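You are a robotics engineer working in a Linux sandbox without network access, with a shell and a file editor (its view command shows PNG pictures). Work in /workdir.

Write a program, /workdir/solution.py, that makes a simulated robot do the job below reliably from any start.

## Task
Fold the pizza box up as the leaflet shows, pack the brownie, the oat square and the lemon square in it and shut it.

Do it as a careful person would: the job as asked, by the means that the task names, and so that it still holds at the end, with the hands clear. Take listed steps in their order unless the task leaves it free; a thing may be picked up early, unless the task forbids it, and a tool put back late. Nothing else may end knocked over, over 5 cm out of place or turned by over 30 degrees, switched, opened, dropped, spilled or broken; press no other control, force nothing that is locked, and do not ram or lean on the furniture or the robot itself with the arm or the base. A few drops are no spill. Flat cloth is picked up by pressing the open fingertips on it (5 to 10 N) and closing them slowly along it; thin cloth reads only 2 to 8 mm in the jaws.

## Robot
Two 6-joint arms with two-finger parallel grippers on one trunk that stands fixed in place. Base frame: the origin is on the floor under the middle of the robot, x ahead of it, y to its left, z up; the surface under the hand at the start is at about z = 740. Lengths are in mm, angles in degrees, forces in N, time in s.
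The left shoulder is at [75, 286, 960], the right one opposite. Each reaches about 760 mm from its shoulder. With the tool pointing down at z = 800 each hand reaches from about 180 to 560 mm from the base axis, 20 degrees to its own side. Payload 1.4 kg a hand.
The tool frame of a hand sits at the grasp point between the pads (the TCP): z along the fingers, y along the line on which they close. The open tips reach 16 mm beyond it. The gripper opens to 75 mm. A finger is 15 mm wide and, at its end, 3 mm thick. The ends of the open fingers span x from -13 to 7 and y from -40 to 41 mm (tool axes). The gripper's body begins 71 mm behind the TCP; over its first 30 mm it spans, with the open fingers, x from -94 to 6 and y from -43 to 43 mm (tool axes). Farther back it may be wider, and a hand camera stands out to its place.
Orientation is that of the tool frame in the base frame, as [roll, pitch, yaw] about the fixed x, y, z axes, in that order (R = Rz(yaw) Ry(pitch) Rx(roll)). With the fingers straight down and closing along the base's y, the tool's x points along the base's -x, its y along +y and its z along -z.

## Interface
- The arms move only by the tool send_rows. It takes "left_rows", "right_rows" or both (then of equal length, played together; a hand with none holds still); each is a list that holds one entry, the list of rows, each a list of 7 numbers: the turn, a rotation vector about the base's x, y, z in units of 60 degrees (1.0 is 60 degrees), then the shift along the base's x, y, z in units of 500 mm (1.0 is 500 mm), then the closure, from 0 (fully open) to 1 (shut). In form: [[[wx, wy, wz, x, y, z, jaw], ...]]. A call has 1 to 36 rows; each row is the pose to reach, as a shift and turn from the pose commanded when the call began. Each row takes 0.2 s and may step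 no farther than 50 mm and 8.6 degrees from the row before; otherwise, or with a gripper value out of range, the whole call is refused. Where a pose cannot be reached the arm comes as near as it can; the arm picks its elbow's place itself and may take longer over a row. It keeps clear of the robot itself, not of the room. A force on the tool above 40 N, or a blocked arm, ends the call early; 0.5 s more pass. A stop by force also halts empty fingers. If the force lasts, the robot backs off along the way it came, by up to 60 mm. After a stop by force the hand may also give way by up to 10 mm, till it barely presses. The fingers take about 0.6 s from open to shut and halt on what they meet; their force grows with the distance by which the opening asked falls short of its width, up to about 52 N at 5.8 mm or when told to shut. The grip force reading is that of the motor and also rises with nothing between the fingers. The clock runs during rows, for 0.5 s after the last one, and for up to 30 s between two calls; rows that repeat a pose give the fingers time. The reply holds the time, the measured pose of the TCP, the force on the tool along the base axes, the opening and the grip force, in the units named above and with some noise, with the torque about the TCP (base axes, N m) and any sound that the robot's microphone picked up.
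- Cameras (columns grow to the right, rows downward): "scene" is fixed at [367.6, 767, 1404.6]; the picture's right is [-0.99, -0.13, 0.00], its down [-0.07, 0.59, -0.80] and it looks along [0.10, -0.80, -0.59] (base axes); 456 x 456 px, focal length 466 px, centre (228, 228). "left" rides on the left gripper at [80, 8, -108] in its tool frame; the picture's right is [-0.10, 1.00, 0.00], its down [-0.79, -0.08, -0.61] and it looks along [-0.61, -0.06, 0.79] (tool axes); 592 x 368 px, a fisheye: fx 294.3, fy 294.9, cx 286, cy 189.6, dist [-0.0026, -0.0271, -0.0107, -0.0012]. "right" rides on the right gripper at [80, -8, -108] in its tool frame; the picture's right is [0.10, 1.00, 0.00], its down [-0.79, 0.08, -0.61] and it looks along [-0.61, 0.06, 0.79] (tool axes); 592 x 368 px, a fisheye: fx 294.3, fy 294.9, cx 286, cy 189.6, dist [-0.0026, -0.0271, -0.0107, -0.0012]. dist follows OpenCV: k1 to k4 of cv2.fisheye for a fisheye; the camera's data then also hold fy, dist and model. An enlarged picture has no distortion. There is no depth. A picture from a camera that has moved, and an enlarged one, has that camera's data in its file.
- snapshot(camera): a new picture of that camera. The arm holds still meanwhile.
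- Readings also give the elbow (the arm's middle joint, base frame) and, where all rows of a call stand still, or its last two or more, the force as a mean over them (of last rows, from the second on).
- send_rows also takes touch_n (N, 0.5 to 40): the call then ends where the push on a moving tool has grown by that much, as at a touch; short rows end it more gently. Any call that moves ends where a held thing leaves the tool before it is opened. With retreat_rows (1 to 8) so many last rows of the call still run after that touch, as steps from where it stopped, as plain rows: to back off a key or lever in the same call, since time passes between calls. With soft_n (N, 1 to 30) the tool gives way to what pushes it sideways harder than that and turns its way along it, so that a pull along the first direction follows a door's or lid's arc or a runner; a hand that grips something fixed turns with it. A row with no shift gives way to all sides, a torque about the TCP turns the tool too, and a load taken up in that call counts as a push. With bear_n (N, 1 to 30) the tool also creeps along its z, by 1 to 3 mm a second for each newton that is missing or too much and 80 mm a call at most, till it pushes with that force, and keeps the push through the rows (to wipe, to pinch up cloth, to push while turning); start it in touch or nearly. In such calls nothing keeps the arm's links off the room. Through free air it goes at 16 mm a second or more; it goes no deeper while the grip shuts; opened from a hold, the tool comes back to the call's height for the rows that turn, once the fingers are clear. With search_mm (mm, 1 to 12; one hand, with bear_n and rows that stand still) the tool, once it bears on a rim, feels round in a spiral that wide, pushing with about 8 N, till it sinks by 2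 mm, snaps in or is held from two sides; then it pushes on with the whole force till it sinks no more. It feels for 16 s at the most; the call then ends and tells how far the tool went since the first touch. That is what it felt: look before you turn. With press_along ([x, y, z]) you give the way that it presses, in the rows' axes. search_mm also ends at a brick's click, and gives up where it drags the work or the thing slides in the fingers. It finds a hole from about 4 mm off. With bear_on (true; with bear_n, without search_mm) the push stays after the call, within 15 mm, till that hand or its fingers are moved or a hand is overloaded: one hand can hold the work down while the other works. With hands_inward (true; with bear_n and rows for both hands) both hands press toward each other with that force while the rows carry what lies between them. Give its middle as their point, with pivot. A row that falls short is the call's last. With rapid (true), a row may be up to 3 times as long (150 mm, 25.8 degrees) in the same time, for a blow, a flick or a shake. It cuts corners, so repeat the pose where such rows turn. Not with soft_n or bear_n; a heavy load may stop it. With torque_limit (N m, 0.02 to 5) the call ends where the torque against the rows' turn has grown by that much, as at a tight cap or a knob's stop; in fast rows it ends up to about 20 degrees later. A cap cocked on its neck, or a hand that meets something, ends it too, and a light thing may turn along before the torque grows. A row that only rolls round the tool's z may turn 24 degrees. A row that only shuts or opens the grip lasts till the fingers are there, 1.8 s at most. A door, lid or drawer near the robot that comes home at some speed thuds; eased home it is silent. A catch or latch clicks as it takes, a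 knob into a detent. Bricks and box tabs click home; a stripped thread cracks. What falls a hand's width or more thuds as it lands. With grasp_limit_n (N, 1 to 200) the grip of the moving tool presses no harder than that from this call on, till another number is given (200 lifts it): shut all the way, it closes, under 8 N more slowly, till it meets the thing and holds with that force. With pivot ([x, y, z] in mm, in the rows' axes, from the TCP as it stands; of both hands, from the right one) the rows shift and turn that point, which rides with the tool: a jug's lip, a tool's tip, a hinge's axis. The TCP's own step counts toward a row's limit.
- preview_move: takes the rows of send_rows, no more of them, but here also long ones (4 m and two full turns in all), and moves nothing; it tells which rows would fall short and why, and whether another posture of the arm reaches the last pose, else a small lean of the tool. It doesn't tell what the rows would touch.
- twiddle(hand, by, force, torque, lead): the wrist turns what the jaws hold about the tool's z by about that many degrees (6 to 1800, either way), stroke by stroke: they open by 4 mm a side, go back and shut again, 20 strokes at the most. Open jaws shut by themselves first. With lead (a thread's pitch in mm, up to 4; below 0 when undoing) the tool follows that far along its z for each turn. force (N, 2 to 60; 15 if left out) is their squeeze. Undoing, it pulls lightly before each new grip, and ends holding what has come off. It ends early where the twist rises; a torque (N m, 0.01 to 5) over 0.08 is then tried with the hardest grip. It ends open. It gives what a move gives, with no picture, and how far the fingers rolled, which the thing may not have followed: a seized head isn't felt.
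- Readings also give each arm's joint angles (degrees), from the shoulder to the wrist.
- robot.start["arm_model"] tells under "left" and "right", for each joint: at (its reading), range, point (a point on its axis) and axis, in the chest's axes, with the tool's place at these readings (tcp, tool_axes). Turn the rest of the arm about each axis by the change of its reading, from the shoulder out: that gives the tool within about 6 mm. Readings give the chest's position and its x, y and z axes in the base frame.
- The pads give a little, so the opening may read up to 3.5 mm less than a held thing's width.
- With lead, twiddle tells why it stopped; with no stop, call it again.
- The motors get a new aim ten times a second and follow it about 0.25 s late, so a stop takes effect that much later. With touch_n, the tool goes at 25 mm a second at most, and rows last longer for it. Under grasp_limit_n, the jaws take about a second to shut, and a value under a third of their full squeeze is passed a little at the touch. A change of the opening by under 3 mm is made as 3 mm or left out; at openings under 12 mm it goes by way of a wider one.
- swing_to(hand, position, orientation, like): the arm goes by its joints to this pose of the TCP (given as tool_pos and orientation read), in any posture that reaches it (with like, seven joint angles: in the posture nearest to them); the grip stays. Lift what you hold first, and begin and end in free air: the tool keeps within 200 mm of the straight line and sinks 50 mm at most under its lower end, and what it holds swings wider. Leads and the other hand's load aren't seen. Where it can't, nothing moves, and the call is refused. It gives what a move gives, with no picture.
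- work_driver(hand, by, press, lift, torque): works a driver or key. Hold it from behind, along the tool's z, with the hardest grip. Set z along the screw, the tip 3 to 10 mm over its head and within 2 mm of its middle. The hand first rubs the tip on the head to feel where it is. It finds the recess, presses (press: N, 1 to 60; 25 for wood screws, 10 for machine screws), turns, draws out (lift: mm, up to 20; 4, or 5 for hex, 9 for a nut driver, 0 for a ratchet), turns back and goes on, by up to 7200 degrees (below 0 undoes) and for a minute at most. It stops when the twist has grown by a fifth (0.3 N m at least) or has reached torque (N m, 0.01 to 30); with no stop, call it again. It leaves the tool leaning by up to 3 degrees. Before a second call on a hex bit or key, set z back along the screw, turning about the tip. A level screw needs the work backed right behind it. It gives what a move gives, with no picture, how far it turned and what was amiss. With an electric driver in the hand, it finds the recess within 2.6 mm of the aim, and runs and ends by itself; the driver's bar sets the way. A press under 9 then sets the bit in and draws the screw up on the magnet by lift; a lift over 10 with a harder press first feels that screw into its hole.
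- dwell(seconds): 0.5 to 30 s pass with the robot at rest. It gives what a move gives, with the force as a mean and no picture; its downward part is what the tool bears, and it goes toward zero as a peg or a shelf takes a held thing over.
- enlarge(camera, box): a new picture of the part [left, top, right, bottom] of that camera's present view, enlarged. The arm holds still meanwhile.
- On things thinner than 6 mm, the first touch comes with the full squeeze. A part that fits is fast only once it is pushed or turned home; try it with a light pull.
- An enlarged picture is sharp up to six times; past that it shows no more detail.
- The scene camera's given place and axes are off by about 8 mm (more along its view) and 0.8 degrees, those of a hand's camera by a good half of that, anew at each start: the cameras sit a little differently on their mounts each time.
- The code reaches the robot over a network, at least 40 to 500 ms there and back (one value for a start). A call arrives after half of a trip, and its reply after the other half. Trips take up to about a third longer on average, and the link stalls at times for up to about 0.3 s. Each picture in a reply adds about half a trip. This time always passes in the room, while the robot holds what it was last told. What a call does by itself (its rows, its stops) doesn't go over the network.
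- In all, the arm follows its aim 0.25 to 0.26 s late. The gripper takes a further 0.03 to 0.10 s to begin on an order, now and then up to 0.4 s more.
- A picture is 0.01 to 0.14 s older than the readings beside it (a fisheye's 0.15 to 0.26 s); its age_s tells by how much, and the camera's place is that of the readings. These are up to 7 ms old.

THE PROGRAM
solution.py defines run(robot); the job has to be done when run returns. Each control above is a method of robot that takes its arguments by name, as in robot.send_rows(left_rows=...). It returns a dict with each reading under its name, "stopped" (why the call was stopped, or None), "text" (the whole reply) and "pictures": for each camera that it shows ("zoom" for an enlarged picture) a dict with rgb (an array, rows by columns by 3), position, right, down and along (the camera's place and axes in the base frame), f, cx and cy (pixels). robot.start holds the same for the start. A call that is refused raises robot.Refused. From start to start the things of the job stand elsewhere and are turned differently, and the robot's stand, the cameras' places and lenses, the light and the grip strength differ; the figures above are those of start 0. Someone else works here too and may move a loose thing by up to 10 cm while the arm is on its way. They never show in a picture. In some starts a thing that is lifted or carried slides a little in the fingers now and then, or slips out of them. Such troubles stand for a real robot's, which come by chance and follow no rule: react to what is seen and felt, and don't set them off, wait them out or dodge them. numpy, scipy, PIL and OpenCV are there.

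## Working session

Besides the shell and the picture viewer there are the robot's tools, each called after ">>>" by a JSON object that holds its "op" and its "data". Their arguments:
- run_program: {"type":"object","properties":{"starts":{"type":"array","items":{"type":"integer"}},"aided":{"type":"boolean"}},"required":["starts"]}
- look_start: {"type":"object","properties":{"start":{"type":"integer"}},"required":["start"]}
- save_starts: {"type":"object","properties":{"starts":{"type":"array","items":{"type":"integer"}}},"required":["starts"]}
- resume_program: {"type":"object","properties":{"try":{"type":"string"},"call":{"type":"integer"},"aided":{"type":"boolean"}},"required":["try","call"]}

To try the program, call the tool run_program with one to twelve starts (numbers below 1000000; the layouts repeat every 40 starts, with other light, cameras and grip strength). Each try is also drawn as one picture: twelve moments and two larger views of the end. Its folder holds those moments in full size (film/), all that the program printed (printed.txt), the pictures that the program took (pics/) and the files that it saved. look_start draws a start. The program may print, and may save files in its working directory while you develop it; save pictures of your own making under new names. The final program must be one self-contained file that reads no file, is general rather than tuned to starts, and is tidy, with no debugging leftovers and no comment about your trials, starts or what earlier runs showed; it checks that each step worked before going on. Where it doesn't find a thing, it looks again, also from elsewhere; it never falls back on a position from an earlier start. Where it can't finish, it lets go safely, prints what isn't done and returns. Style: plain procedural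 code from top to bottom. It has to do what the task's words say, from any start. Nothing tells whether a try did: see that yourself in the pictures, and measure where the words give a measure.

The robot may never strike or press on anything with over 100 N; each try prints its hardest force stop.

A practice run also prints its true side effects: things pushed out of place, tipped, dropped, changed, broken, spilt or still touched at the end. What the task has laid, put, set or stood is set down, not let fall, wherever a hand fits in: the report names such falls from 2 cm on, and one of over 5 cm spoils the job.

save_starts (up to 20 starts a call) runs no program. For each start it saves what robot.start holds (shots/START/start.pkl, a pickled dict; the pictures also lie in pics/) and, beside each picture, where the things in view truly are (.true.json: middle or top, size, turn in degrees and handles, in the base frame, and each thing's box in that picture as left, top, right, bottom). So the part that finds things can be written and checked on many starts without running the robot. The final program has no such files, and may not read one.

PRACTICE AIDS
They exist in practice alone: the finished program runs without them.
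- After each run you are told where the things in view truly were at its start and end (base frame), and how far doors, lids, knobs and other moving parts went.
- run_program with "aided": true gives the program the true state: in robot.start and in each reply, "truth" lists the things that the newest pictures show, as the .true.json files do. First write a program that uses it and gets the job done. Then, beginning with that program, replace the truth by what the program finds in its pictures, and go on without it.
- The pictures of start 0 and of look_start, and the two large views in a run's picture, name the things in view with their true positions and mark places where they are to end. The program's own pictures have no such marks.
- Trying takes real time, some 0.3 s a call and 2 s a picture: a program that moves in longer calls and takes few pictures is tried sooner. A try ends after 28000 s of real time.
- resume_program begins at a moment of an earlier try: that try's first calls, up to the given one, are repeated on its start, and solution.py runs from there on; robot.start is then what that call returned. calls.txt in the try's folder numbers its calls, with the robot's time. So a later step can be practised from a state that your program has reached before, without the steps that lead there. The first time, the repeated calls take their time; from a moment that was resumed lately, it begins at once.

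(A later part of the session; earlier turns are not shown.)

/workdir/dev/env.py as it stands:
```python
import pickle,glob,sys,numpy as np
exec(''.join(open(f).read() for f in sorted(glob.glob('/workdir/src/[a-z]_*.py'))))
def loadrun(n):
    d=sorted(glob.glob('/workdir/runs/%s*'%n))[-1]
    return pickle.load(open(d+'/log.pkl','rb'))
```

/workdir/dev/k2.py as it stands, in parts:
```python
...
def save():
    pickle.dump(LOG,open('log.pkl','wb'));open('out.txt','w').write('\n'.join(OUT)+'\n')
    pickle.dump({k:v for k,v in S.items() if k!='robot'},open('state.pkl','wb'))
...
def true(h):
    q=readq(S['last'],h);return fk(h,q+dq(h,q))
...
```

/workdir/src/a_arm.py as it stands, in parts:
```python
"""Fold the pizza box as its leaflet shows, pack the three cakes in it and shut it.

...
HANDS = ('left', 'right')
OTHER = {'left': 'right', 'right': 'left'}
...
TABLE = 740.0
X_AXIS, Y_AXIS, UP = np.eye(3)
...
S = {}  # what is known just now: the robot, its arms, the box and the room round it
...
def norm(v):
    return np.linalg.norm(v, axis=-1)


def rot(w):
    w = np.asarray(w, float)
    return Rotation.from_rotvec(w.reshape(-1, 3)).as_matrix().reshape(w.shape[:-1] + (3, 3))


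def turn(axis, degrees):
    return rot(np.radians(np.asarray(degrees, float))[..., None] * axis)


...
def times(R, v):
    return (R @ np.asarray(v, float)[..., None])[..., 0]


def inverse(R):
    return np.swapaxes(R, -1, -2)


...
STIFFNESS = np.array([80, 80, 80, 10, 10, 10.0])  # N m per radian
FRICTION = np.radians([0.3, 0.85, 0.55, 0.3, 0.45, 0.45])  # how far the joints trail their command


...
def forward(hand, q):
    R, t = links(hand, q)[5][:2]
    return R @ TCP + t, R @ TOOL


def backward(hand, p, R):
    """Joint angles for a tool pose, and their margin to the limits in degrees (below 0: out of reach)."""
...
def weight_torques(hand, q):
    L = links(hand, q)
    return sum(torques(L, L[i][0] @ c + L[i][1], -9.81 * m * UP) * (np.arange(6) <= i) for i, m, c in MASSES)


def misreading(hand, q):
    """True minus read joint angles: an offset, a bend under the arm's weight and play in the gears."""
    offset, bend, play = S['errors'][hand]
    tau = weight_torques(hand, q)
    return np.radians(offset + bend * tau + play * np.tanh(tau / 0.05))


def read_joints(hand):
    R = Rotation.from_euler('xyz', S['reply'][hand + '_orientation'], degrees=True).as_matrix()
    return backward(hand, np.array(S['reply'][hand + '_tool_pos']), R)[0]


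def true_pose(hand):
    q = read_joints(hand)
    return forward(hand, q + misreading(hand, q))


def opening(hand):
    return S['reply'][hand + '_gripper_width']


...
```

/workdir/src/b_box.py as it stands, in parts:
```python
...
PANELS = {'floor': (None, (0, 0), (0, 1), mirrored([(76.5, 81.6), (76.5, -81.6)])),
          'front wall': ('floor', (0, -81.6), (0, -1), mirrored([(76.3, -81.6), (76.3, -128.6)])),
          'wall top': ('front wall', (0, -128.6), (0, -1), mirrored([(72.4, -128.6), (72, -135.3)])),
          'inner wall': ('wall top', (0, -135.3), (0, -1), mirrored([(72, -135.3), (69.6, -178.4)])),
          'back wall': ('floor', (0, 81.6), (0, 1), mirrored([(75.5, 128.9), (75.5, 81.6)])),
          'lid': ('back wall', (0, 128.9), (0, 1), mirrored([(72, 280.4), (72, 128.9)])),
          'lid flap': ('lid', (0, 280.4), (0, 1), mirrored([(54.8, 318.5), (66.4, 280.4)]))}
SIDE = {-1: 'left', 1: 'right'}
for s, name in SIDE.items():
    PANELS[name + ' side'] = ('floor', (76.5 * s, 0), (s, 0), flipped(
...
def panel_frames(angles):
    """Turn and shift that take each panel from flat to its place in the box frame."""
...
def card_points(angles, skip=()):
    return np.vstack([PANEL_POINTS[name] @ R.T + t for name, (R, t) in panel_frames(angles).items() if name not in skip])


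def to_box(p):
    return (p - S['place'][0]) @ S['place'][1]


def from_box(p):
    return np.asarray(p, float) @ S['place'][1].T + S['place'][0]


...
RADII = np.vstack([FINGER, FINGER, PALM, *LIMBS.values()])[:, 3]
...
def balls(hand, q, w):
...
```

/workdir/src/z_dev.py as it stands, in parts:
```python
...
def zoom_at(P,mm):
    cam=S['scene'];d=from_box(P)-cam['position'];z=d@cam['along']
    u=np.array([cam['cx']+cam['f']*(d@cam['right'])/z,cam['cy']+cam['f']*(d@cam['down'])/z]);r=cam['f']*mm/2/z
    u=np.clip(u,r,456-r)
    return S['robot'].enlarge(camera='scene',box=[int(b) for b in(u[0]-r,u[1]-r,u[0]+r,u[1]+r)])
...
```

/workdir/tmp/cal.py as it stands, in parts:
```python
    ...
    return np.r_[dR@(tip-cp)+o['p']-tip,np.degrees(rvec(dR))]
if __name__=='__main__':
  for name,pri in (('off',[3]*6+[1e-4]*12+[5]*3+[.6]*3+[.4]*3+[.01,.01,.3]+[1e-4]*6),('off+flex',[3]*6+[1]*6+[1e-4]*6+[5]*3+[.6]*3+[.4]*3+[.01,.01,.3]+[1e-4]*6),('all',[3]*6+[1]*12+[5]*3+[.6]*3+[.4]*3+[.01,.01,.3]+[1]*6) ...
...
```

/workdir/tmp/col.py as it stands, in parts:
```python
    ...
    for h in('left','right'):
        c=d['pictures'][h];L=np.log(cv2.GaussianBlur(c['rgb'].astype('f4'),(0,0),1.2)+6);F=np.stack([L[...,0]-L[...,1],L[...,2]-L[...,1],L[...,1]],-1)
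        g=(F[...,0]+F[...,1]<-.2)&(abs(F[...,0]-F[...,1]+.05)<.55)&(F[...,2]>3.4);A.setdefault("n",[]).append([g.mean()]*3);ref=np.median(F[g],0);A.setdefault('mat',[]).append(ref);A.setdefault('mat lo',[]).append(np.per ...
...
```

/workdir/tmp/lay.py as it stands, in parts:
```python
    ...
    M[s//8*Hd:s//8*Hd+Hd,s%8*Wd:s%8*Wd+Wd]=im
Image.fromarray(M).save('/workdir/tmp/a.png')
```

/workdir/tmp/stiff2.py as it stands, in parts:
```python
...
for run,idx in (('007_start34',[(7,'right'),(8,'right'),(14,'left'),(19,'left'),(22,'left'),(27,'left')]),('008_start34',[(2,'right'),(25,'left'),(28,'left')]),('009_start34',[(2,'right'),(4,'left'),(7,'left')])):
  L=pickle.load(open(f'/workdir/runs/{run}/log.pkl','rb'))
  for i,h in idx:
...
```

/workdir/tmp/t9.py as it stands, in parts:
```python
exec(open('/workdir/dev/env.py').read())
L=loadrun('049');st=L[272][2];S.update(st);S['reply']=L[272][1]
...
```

```bash
cd /workdir; cp -r src tmp/src_ctx5; cat > src/c_see.py <<'E'
# ---------------------------------------------------------------- seeing the box

def borders(outline):
    """Outward normals and offsets of the sides of a convex outline."""
    P = np.array(outline, float)
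    sides = np.roll(P, -1, 0) - P
    normals = sides[:, ::-1] * [1, -1] / norm(sides)[:, None]
    normals *= np.sign(((P - P.mean(0)) * normals).sum(1))[:, None]
    return normals, (normals * P).sum(1)


BORDERS = {name: borders(panel[3]) for name, panel in PANELS.items()}


def outside(name, P):
    return (P[..., :2] @ BORDERS[name][0].T - BORDERS[name][1]).max(-1)


def rim(name):
    """Points round a panel: x, y, the way out and the kind of edge (0 crease, 1 cut, 2 slot)."""
    P, rows = np.array(PANELS[name][3], float), []
    for a, b, out in zip(P, np.roll(P, -1, 0), BORDERS[name][0]):
        for p in np.linspace(a, b, int(norm(b - a) / 5) + 2)[1:-1]:
            if not (p[1] < -178 and 21 < abs(p[0]) < 62):
                rows.append([*p, *out, min(outside(other, p + out) for other in PANELS) > 0])
    if name == 'floor':
        rows += [[s * x, y, 0, out, 2] for s in SIDE for x in range(27, 57, 5) for y, out in ((-72.1, -1), (-76.6, 1))]
    return np.array(rows, float)


RIMS = {name: rim(name) for name in PANELS}


def descendants(names):
    found = list(names)
    for name, panel in PANELS.items():
        if panel[0] in found and name not in found:
            found.append(name)
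    return found


def view_of(hand, picture):
    """A hand camera's picture, balanced on the green of the table, with the state of the arms."""
    rgb = cv2.GaussianBlur(picture['rgb'].astype('f4'), (0, 0), 0.8) + 6
    L = np.log(cv2.GaussianBlur(rgb, (0, 0), 0.9))
    red, blue = L[..., 0] - L[..., 1], L[..., 2] - L[..., 1]
    green = (red + blue < -0.2) & (abs(red - blue + 0.05) < 0.55) & (L[..., 1] > 3.4)
    balance = np.median([red[green], blue[green], L[..., 1][green]], 1) if green.sum() > 3000 else [-0.15, -0.1, 4.66]
    red, blue, q = red - balance[0], blue - balance[1], read_joints(hand)
    p, R = forward(hand, q)
    U, _, V = np.linalg.svd(np.array([picture['right'], picture['down'], picture['along']]).T)
    return dict(hand=hand, lens={k: picture[k] for k in ('f', 'fy', 'cx', 'cy', 'dist')},
                mount=((picture['position'] - p) @ R, R.T @ U @ V), q=q, lag=S[hand]['sent'] - q,
                arms=np.array([balls(h, true_joints(h), opening(h)) for h in (hand, OTHER[hand])]),
                warmth=(rgb[..., 0] * np.exp(-balance[0]) - 0.85 * rgb[..., 1]) * np.exp(-balance[2]),
                shade=np.log(rgb[..., 0]), tint=np.stack([red, blue, L[..., 1] - balance[2]], -1),
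                table=((red + blue < 0.09) & (abs(red - blue) < 0.4) & (red < 0.17) & (L[..., 1] > 3.2)).astype('f4'),
                card=((red > 0.22) & (blue < -0.04)).astype('f4'))


def camera(view, errors=None):
    """Where the camera truly was, and its axes."""
    hand, (c, C) = view['hand'], view['mount']
    errors = S['errors'][hand] if errors is None else errors
    p, R = forward(hand, view['q'] + misreading(hand, view['q'], view['lag'], errors))
    return p + R @ (c + errors[3, :3]), R @ rot(np.radians(errors[3, 3:])) @ C


def project(lens, eye, P):
    d = (P - eye[0]) @ eye[1]
    r = np.hypot(d[..., 0], d[..., 1]) + 1e-9
    t = np.minimum(np.arctan2(r, d[..., 2]), 1.3)
    scale = t * np.polyval([*lens['dist'][::-1], 1], t * t) / r
    return d[..., :2] * scale[..., None] * [lens['f'], lens['fy']] + [lens['cx'] - 0.5, lens['cy'] - 0.5]


def sample(image, U):
    return map_coordinates(image, [U[..., 1], U[..., 0]], order=1, mode='nearest')


def in_picture(U):
    return (abs(U[..., 1] - 184) < 179) & (np.hypot(U[..., 0] - 286, U[..., 1] - 190) < 280)


def behind_arms(arms, eye, P):
    """Which points the arms hide from the eye."""
    C, radii = arms.reshape(-1, 3) - eye, np.tile(RADII, len(arms)) + 4
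    C, radii = C[norm(C) > 62], radii[norm(C) > 62]
    far = norm(P - eye)[:, None]
    along = (P - eye) / far @ C.T
    return (((C * C).sum(1) - along ** 2 < radii ** 2) & (along > 0) & (along < far + radii)).any(1)


def card_ahead(frames, eye, P, margin):
    """How far before each point its line of sight first meets a panel (very negative: it meets none)."""
    first = np.full(len(P), -1e4)
    for name, (R, t) in frames.items():
        a, d = (eye - t) @ R, (P - eye) @ R
        s = (1.5 - a[2]) / (d[:, 2] + 1e-9)
        hit = (s > 0) & (outside(name, a + s[:, None] * d) < margin)
        first = np.where(hit, np.maximum(first, (1 - s) * norm(d)), first)
    return first


def edges(view, eye, place, angles, names):
    """The edges of some panels that the camera can see, and where they should be in its picture."""
    frames, spot, parts = panel_frames(angles), (eye[0] - place[0]) @ place[1], []
    for name in names:
        (R, t), E = frames[name], RIMS[name]
        local = (spot - t) @ R
        face, out = np.sign(local[2] - 1.5), np.c_[E[:, 2:4], np.zeros(len(E))]
        blunt = (E[:, 4] == 1) & (((local[:2] - E[:, :2]) * E[:, 2:4]).sum(1) > 0) & (R[2, 2] < 0.8)
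        flat = np.c_[E[:, :2], np.where(blunt, 1.5, 1.5 + 1.5 * face)]
        across = np.cross(np.cross(UP, out), flat - local)
        across *= (np.sign((across * (out - 0.15 * face * UP)).sum(1)) / (norm(across) + 1e-9))[:, None]
        parts.append((np.full(len(E), list(PANELS).index(name)), flat, E[:, 4], flat @ R.T + t, across @ R.T))
    panel, flat, kind, P, across = (np.concatenate(column) for column in zip(*parts))
    world = P @ place[1].T + place[0]
    U = project(view['lens'], eye, world)
    normal = project(view['lens'], eye, world + across @ place[1].T) - U
    skyline = (card_ahead(frames, spot, P + 5 * across, 0) < -9e3) | (kind == 2)
    seen = (in_picture(U) & ~behind_arms(view['arms'], eye[0], world) & (skyline | (kind > 0))
            & (card_ahead(frames, spot, P - 0.5 * across, 2) < np.where(kind == 2, 5, 16)))
    found = dict(panel=panel, flat=flat, kind=kind, U=U, normal=normal / (norm(normal)[:, None] + 1e-9), skyline=skyline)
    return {key: value[seen] for key, value in found.items()}


def profiles(image, E, steps):
    return sample(image, E['U'][:, None] + E['normal'][:, None] * steps[:, None])


def snap(view, E, reach):
    """Keep the edge points where the card ends within so many pixels, and move them there."""
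    steps = np.arange(-reach - 1.25, reach + 1.3, 0.25)
    v = profiles(view['warmth'], E, steps)
    drop = (v[:, :-10] - v[:, 10:]) / (v[:, :-10] + v[:, 10:] + 0.5)
    k = ((v[:, :-10] - v[:, 10:]) * (drop > 0.06) * (1 - 0.3 * abs(steps[5:-5]) / reach)).argmax(1)
    good = E['skyline'] & (k > 0) & (k < drop.shape[1] - 1)
    moved = dict(E, U=E['U'] + E['normal'] * steps[5:-5][k][:, None])
    return {key: value[good] for key, value in moved.items()}


def misfit(view, eye, place, frames, E):
    R, t = (np.array(column)[E['panel']] for column in zip(*frames.values()))
    U = project(view['lens'], eye, (times(R, E['flat']) + t) @ place[1].T + place[0])
    return ((U - E['U']) * E['normal']).sum(1)


def fit(view, place, angles, names, hinges=(), slack=1, reaches=(14, 7, 4, 2.5, 2.5)):
    """Bring the box, and some of its hinges, onto its skyline in a picture. Also gives the edge points that agree."""
    eye, x = camera(view), np.zeros(6 + len(hinges))
    spread = np.r_[30, 30, slack, 0.15 * slack, 0.15 * slack, 8, [5] * len(hinges)]

    def state(x):
        return ((place[0] + x[:3], rot(np.radians(x[3:6])) @ place[1]),
                dict(angles, **{name: angles[name] + change for name, change in zip(hinges, x[6:])}))

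    def residuals(x):
        moved, bent = state(x)
        d = misfit(view, eye, moved, panel_frames(bent), E) / scale
        return np.r_[d / np.sqrt(1 + d * d / 2) * np.where(E['kind'] > 0, 0.5, 0.25), x / spread]

    for reach in reaches:
        expected = edges(view, eye, *state(x), names)
        E, scale = snap(view, expected, reach), reach / 3.5
        x = least_squares(residuals, x, x_scale=spread, max_nfev=8).x
    place, angles = state(x)
    close = abs(misfit(view, eye, place, panel_frames(angles), E)) < 1.3
    return place, angles, {key: value[close] for key, value in E.items()}, close.sum() / (expected['skyline'].sum() + 20)


def search(views, place, angles, names, far, turned):
    """The pose near `place` at which the box best covers the card in the pictures and leaves the table free."""
    frames = panel_frames(angles)
    inner = card_points(angles, [name for name in PANELS if name not in names])[::11]
    ring = np.mgrid[-170:171:16, -230:370:16, 0:1].reshape(3, -1).T.astype(float)
    gap = cKDTree(card_points(angles)[:, :2]).query(ring[:, :2])[0]
    ring, parts = ring[(gap > 8) & (gap < 40)], []
    for view in views:
        eye = camera(view)
        free = ring[card_ahead(frames, (eye[0] - place[0]) @ place[1], ring, 5) < -9e3]
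        vote = view['card'] - view['table']
        parts += [(view['lens'], eye, inner, vote), (view['lens'], eye, free, -vote)]
    best = np.array([*place[0][:2], yaw_of(place[1])])
    for step, spin, steps, spins in ((18, 6, int(far / 18), int(turned / 6)), (6, 2, 2, 2)):
        tries = best + np.mgrid[-steps:steps + 1, -steps:steps + 1, -spins:spins + 1].reshape(3, -1).T * [step, step, spin]
        R, score = inverse(turn(UP, tries[:, 2])), 0
        for lens, eye, P, vote in parts:
            U = project(lens, eye, P @ R + np.c_[tries[:, :2], np.full(len(tries), TABLE)][:, None])
            column, row = np.clip(U[..., 0], 0, 591).astype(int), np.clip(U[..., 1], 0, 367).astype(int)
            score = score + (vote[row, column] * in_picture(U)).sum(1)
        best = tries[score.argmax()]
    return placed(*best)


def evidence(view, angles, names):
    """How well the picture bears out some panels at these angles."""
    eye, steps = camera(view), np.arange(-3, 3.1, 1)
    E = edges(view, eye, S['place'], angles, names)
    warmth, shade = profiles(view['warmth'], E, steps), profiles(view['shade'], E, steps)
    inner, outer = warmth[:, :2].mean(1), warmth[:, -2:].mean(1)
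    ends = np.clip((inner - outer) / (inner + 0.1) / 0.45, 0, 1)
    line = np.clip(np.maximum(shade[:, 0], shade[:, -1]) - shade[:, 2:5].mean(1), 0, 0.3) / 0.3
    P = from_box(card_points(angles, [name for name in PANELS if name not in names])[::3])
    U = project(view['lens'], eye, P)
    return (np.where(E['skyline'], ends, line) - 0.4).sum() - 0.5 * sample(view['table'], U[in_picture(U)]).sum()


def locate(view, choices=()):
    """Find the box in a picture. Each choice is a list of ways in which some hinges may now stand."""
    doubtful = descendants([name for options in choices for name in options[0]])
    known = [name for name in PANELS if name not in doubtful]
    place, _, _, quality = fit(view, S['place'], S['angles'], known)
    if quality < 0.7:
        again = fit(view, search([view], S['place'], S['angles'], known, 130, 36), S['angles'], known)
        place = again[0] if again[3] > quality else place
    before, angles, S['place'] = S['place'], dict(S['angles']), place
    for options in choices:
        names = descendants(options[0])
        angles.update(max(options, key=lambda option: evidence(view, dict(angles, **option), names)))
    hinges = [name for name in PANELS if name != 'floor' and not (angles['inner wall'] > 75 and name in FRONT)]
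    place, angles, _, quality = fit(view, place, angles, PANELS, [h for h in hinges if angles[h] > 5], 1, (4, 2.5, 2.5))
    S['place'] = before
    return placed(*place[0][:2], yaw_of(place[1])), angles, quality


def calibrate(views):
    """Fit the arms' errors and the blank's pose to the edge points found in pictures of the flat blank."""
    frames, start = panel_frames({}), np.array([*S['place'][0][:2], yaw_of(S['place'][1])])
    free = ERROR_SPREAD > 0

    def state(x):
        errors = {hand: ERRORS.copy() for hand in HANDS}
        for hand, part in zip(HANDS, np.split(x[3:], 2)):
            errors[hand][free] += part * ERROR_SPREAD[free]
        return placed(*(start + 20 * x[:3])), errors

    def residuals(x):
        place, errors = state(x)
        d = [misfit(view, camera(view, errors[view['hand']]), place, frames, view['edges']) for view in views]
        return np.concatenate([x] + [v * np.sqrt(16 / len(v) / (1 + np.mean(v * v) / 9) ** 0.5) for v in d])

    return state(least_squares(residuals, np.zeros(3 + 2 * free.sum()), max_nfev=12).x)


E
python3 - <<'E'
import re
a=open('/workdir/src/a_arm.py').read()
a=a.replace('''FRICTION = np.radians([0.3, 0.85, 0.55, 0.3, 0.45, 0.45])  # how far the joints trail their command
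''','''FRICTION = np.radians([0.45, 0.85, 0.55, 0.3, 0.45, 0.45])  # how far the joints trail their command
LASH = np.array([0.185, 0.03, 0.05, 0.05, 0.04, 0.08])  # how far they trail their reading, degrees
# Errors of an arm, as expected and their spread. Rows: the joints' offsets, their bend per N m of weight and their
# play under it (degrees), and the shift and turn of the camera on its mount.
ERRORS = np.array([[0, 0, 0, 0, 0, 0], [0, 0, 0.22, 0, 0, 0], [0, 0, 0, 0.2, 0.05, 0.35], [0, 0, 0, 0, 0, 0]])
ERROR_SPREAD = np.array([[0.7, 0.7, 0.7, 2, 2, 2], [0, 0, 0.03, 0, 0.3, 0], [0, 0, 0, 0.2, 0, 0.3],
                         [3, 3, 4, 0.35, 0.35, 0.35]])
''')
old=a[a.index('def misreading'):a.index('def read_joints')]
a=a.replace(old,'''def misreading(hand, q, lag=0.0, errors=None):
    """True minus read joint angles; `lag` is how far the readings are behind their command."""
    offset, bend, play, _ = S['errors'][hand] if errors is None else errors
    tau = weight_torques(hand, q)
    return np.radians(offset + bend * tau + play * np.tanh(tau / 0.05) - LASH * np.tanh(lag / 0.0026))


''')
old=a[a.index('def true_pose'):a.index('def opening')]
a=a.replace(old,'''def true_joints(hand):
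    q = read_joints(hand)
    return q + misreading(hand, q, S[hand]['sent'] - q)


''')
open('/workdir/src/a_arm.py','w').write(a)
b=open('/workdir/src/b_box.py').read()
b=b.replace('''def to_box(p):''','''def placed(x, y, yaw):
    return np.array([x, y, TABLE]), turn(UP, yaw)


def yaw_of(R):
    return np.degrees(np.arctan2(R[1, 0], R[0, 0]))


def to_box(p):''')
b=b.replace("SIDE = {-1: 'left', 1: 'right'}\n","FRONT = ('front wall', 'wall top', 'inner wall')\nSIDE = {-1: 'left', 1: 'right'}\n")
open('/workdir/src/b_box.py','w').write(b)
E
cat > tmp/t_cal.py <<'E'
exec(open('/workdir/dev/env.py').read())
from PIL import Image
def draw(view,rgb,place,angles,E=None,names=PANELS):
    im=cv2.resize(rgb,None,fx=2,fy=2);X=edges(view,camera(view),place,angles,names)
    for u,s in zip(X['U'],X['skyline']): cv2.circle(im,(int(u[0]*2+1),int(u[1]*2+1)),1,(255,0,0) if s else (255,255,0),-1)
    if E:
        for u in E['U']: cv2.circle(im,(int(u[0]*2+1),int(u[1]*2+1)),1,(0,0,255),-1)
    return im
if __name__=='__main__':
  for run in('006_start34','006_start35','006_start13'):
    L=pickle.load(open(f'/workdir/runs/{run}/log.pkl','rb'));S['errors']={h:ERRORS for h in HANDS};V=[];S['angles']={n:0 for n in PANELS};t0=time.time()
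    for t,r,st in L:
        if t!='snap': S['reply']=r;continue
        h=list(r['pictures'])[0]
        for k in HANDS: S[k]=dict(sent=backward(k,st[k]['p'],st[k]['R'])[0])
        if opening(h)<70: continue
        b=[t for t in r['truth'] if t['name']=='pizza box'][0];true=placed(*b['centre'][:2],b['yaw'])
        v=view_of(h,r['pictures'][h]);pl=search([v],true,S['angles'],PANELS,40,12);pl,_,v['edges'],v['quality']=fit(v,pl,S['angles'],PANELS,slack=20,reaches=(20,12,7,4,2.5,2.5));V.append(v);v['rgb']=r['pictures'][h]['rgb'];v['pl']=pl
    print(run,len(V),time.time()-t0,[int(v['quality']*100) for v in V],[len(v['edges']['U']) for v in V])
    S['place']=true;t0=time.time();G=[v for v in V if v['quality']>.55]
    pl,S['errors']=calibrate(G);print(time.time()-t0,pl[0]-true[0],yaw_of(pl[1])-b['yaw'])
    np.set_printoptions(precision=2)
    for h in HANDS: print(S['errors'][h][[0,3]].ravel(),S['errors'][h][1:3][ERROR_SPREAD[1:3]>0])
    print('rms',np.array([np.sqrt(np.mean(misfit(v,camera(v),pl,panel_frames({}),v['edges'])**2)) for v in G]))
    D=np.array([np.r_[p[0][:2]-pl[0][:2],yaw_of(p[1])-yaw_of(pl[1])] for p in[locate(v)[0] for v in G]]);print('locate',D.std(0),abs(D).max(0))
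  V.sort(key=lambda v:v['quality']);S['errors']={h:ERRORS for h in HANDS}
  Image.fromarray(np.hstack([draw(v,v['rgb'],v['pl'],S['angles'],v['edges']) for v in(V[0],V[8])])).resize((1800,560)).save('/workdir/tmp/a.png')
E
python3 tmp/t_cal.py
```

```text
006_start34 22 3.172351121902466 [85, 74, 81, 89, 82, 84, 87, 82, 87, 84, 84, 85, 88, 80, 85, 89, 75, 86, 86, 82, 81, 86] [124, 105, 104, 189, 99, 120, 192, 110, 185, 138, 128, 147, 240, 173, 179, 180, 118, 184, 190, 159, 173, 187]
7.152900457382202 [-5.2  2.5  0. ] 0.033688702519711455
[ 0.05 -0.48  0.49 -0.73  0.81 -0.67  3.71  0.7  -3.7   0.05 -0.19  0.  ] [0.25 0.11 0.08 0.41]
[-0.44  0.35 -0.1  -0.4  -1.07 -1.6  -0.4  -2.41  2.35 -0.44 -0.11  0.02] [0.17 0.44 0.73 0.5 ]
rms [0.25 0.52 0.49 0.42 0.93 0.6  0.93 0.54 1.15 0.54 0.58 0.93 0.96 1.   0.91 0.31 0.44 0.69 1.88 1.23 0.74 0.57]
locate [0.66 0.67 0.22] [1.81 1.4  0.51]
006_start35 22 8.945838689804077 [82, 75, 66, 88, 46, 84, 83, 79, 87, 84, 84, 85, 19, 56, 41, 86, 80, 78, 85, 85, 83, 83] [114, 115, 87, 188, 63, 118, 181, 106, 182, 139, 129, 149, 34, 103, 75, 176, 83, 124, 183, 153, 174, 150]
7.645223617553711 [-2.3   0.52  0.  ] 0.8331099606553067
[-0.41 -0.19  0.15 -0.82  0.08 -0.36 -0.34 -3.51 -0.3  -0.37 -0.27  0.11] [ 0.23 -0.08  0.12  0.32]
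[ 0.81  0.22 -0.56 -1.43  0.75 -2.44  4.2   1.92 -1.01  0.04  0.04 -0.14] [ 0.21 -0.47  0.2   0.29]
rms [0.36 0.4  0.64 0.42 1.36 0.7  0.57 1.06 0.52 0.43 0.39 0.56 0.56 0.64 0.65 0.18 0.36 0.64 0.59]
locate [1.13 0.64 0.17] [4.32 1.54 0.41]
006_start13 22 7.096634149551392 [82, 77, 66, 88, 80, 85, 71, 81, 88, 86, 83, 83, 80, 82, 87, 50, 21, 73, 78, 83, 73, 81] [130, 133, 81, 186, 86, 119, 133, 106, 181, 148, 128, 141, 167, 145, 175, 86, 27, 108, 157, 184, 108, 159]
14.319175958633423 [6.84 9.04 0.  ] 2.2246273600366067
[-1.51 -0.48  0.42 -2.32  1.66  1.35 -1.26  4.35  7.23 -0.16 -0.04 -0.16] [ 0.25 -0.3   0.06  0.22]
[ 1.41  0.82 -2.01 -4.95 -0.39 -1.94  8.14  0.57 -1.96  0.79  0.2  -0.1 ] [ 0.21 -0.23  0.27  0.44]
rms [0.39 0.68 0.5  0.19 1.77 1.05 0.62 0.93 0.96 0.46 0.35 0.71 0.52 0.64 0.77 0.66 0.37 0.83 0.6  0.55]
locate [0.89 0.61 0.16] [2.48 1.81 0.34]
```

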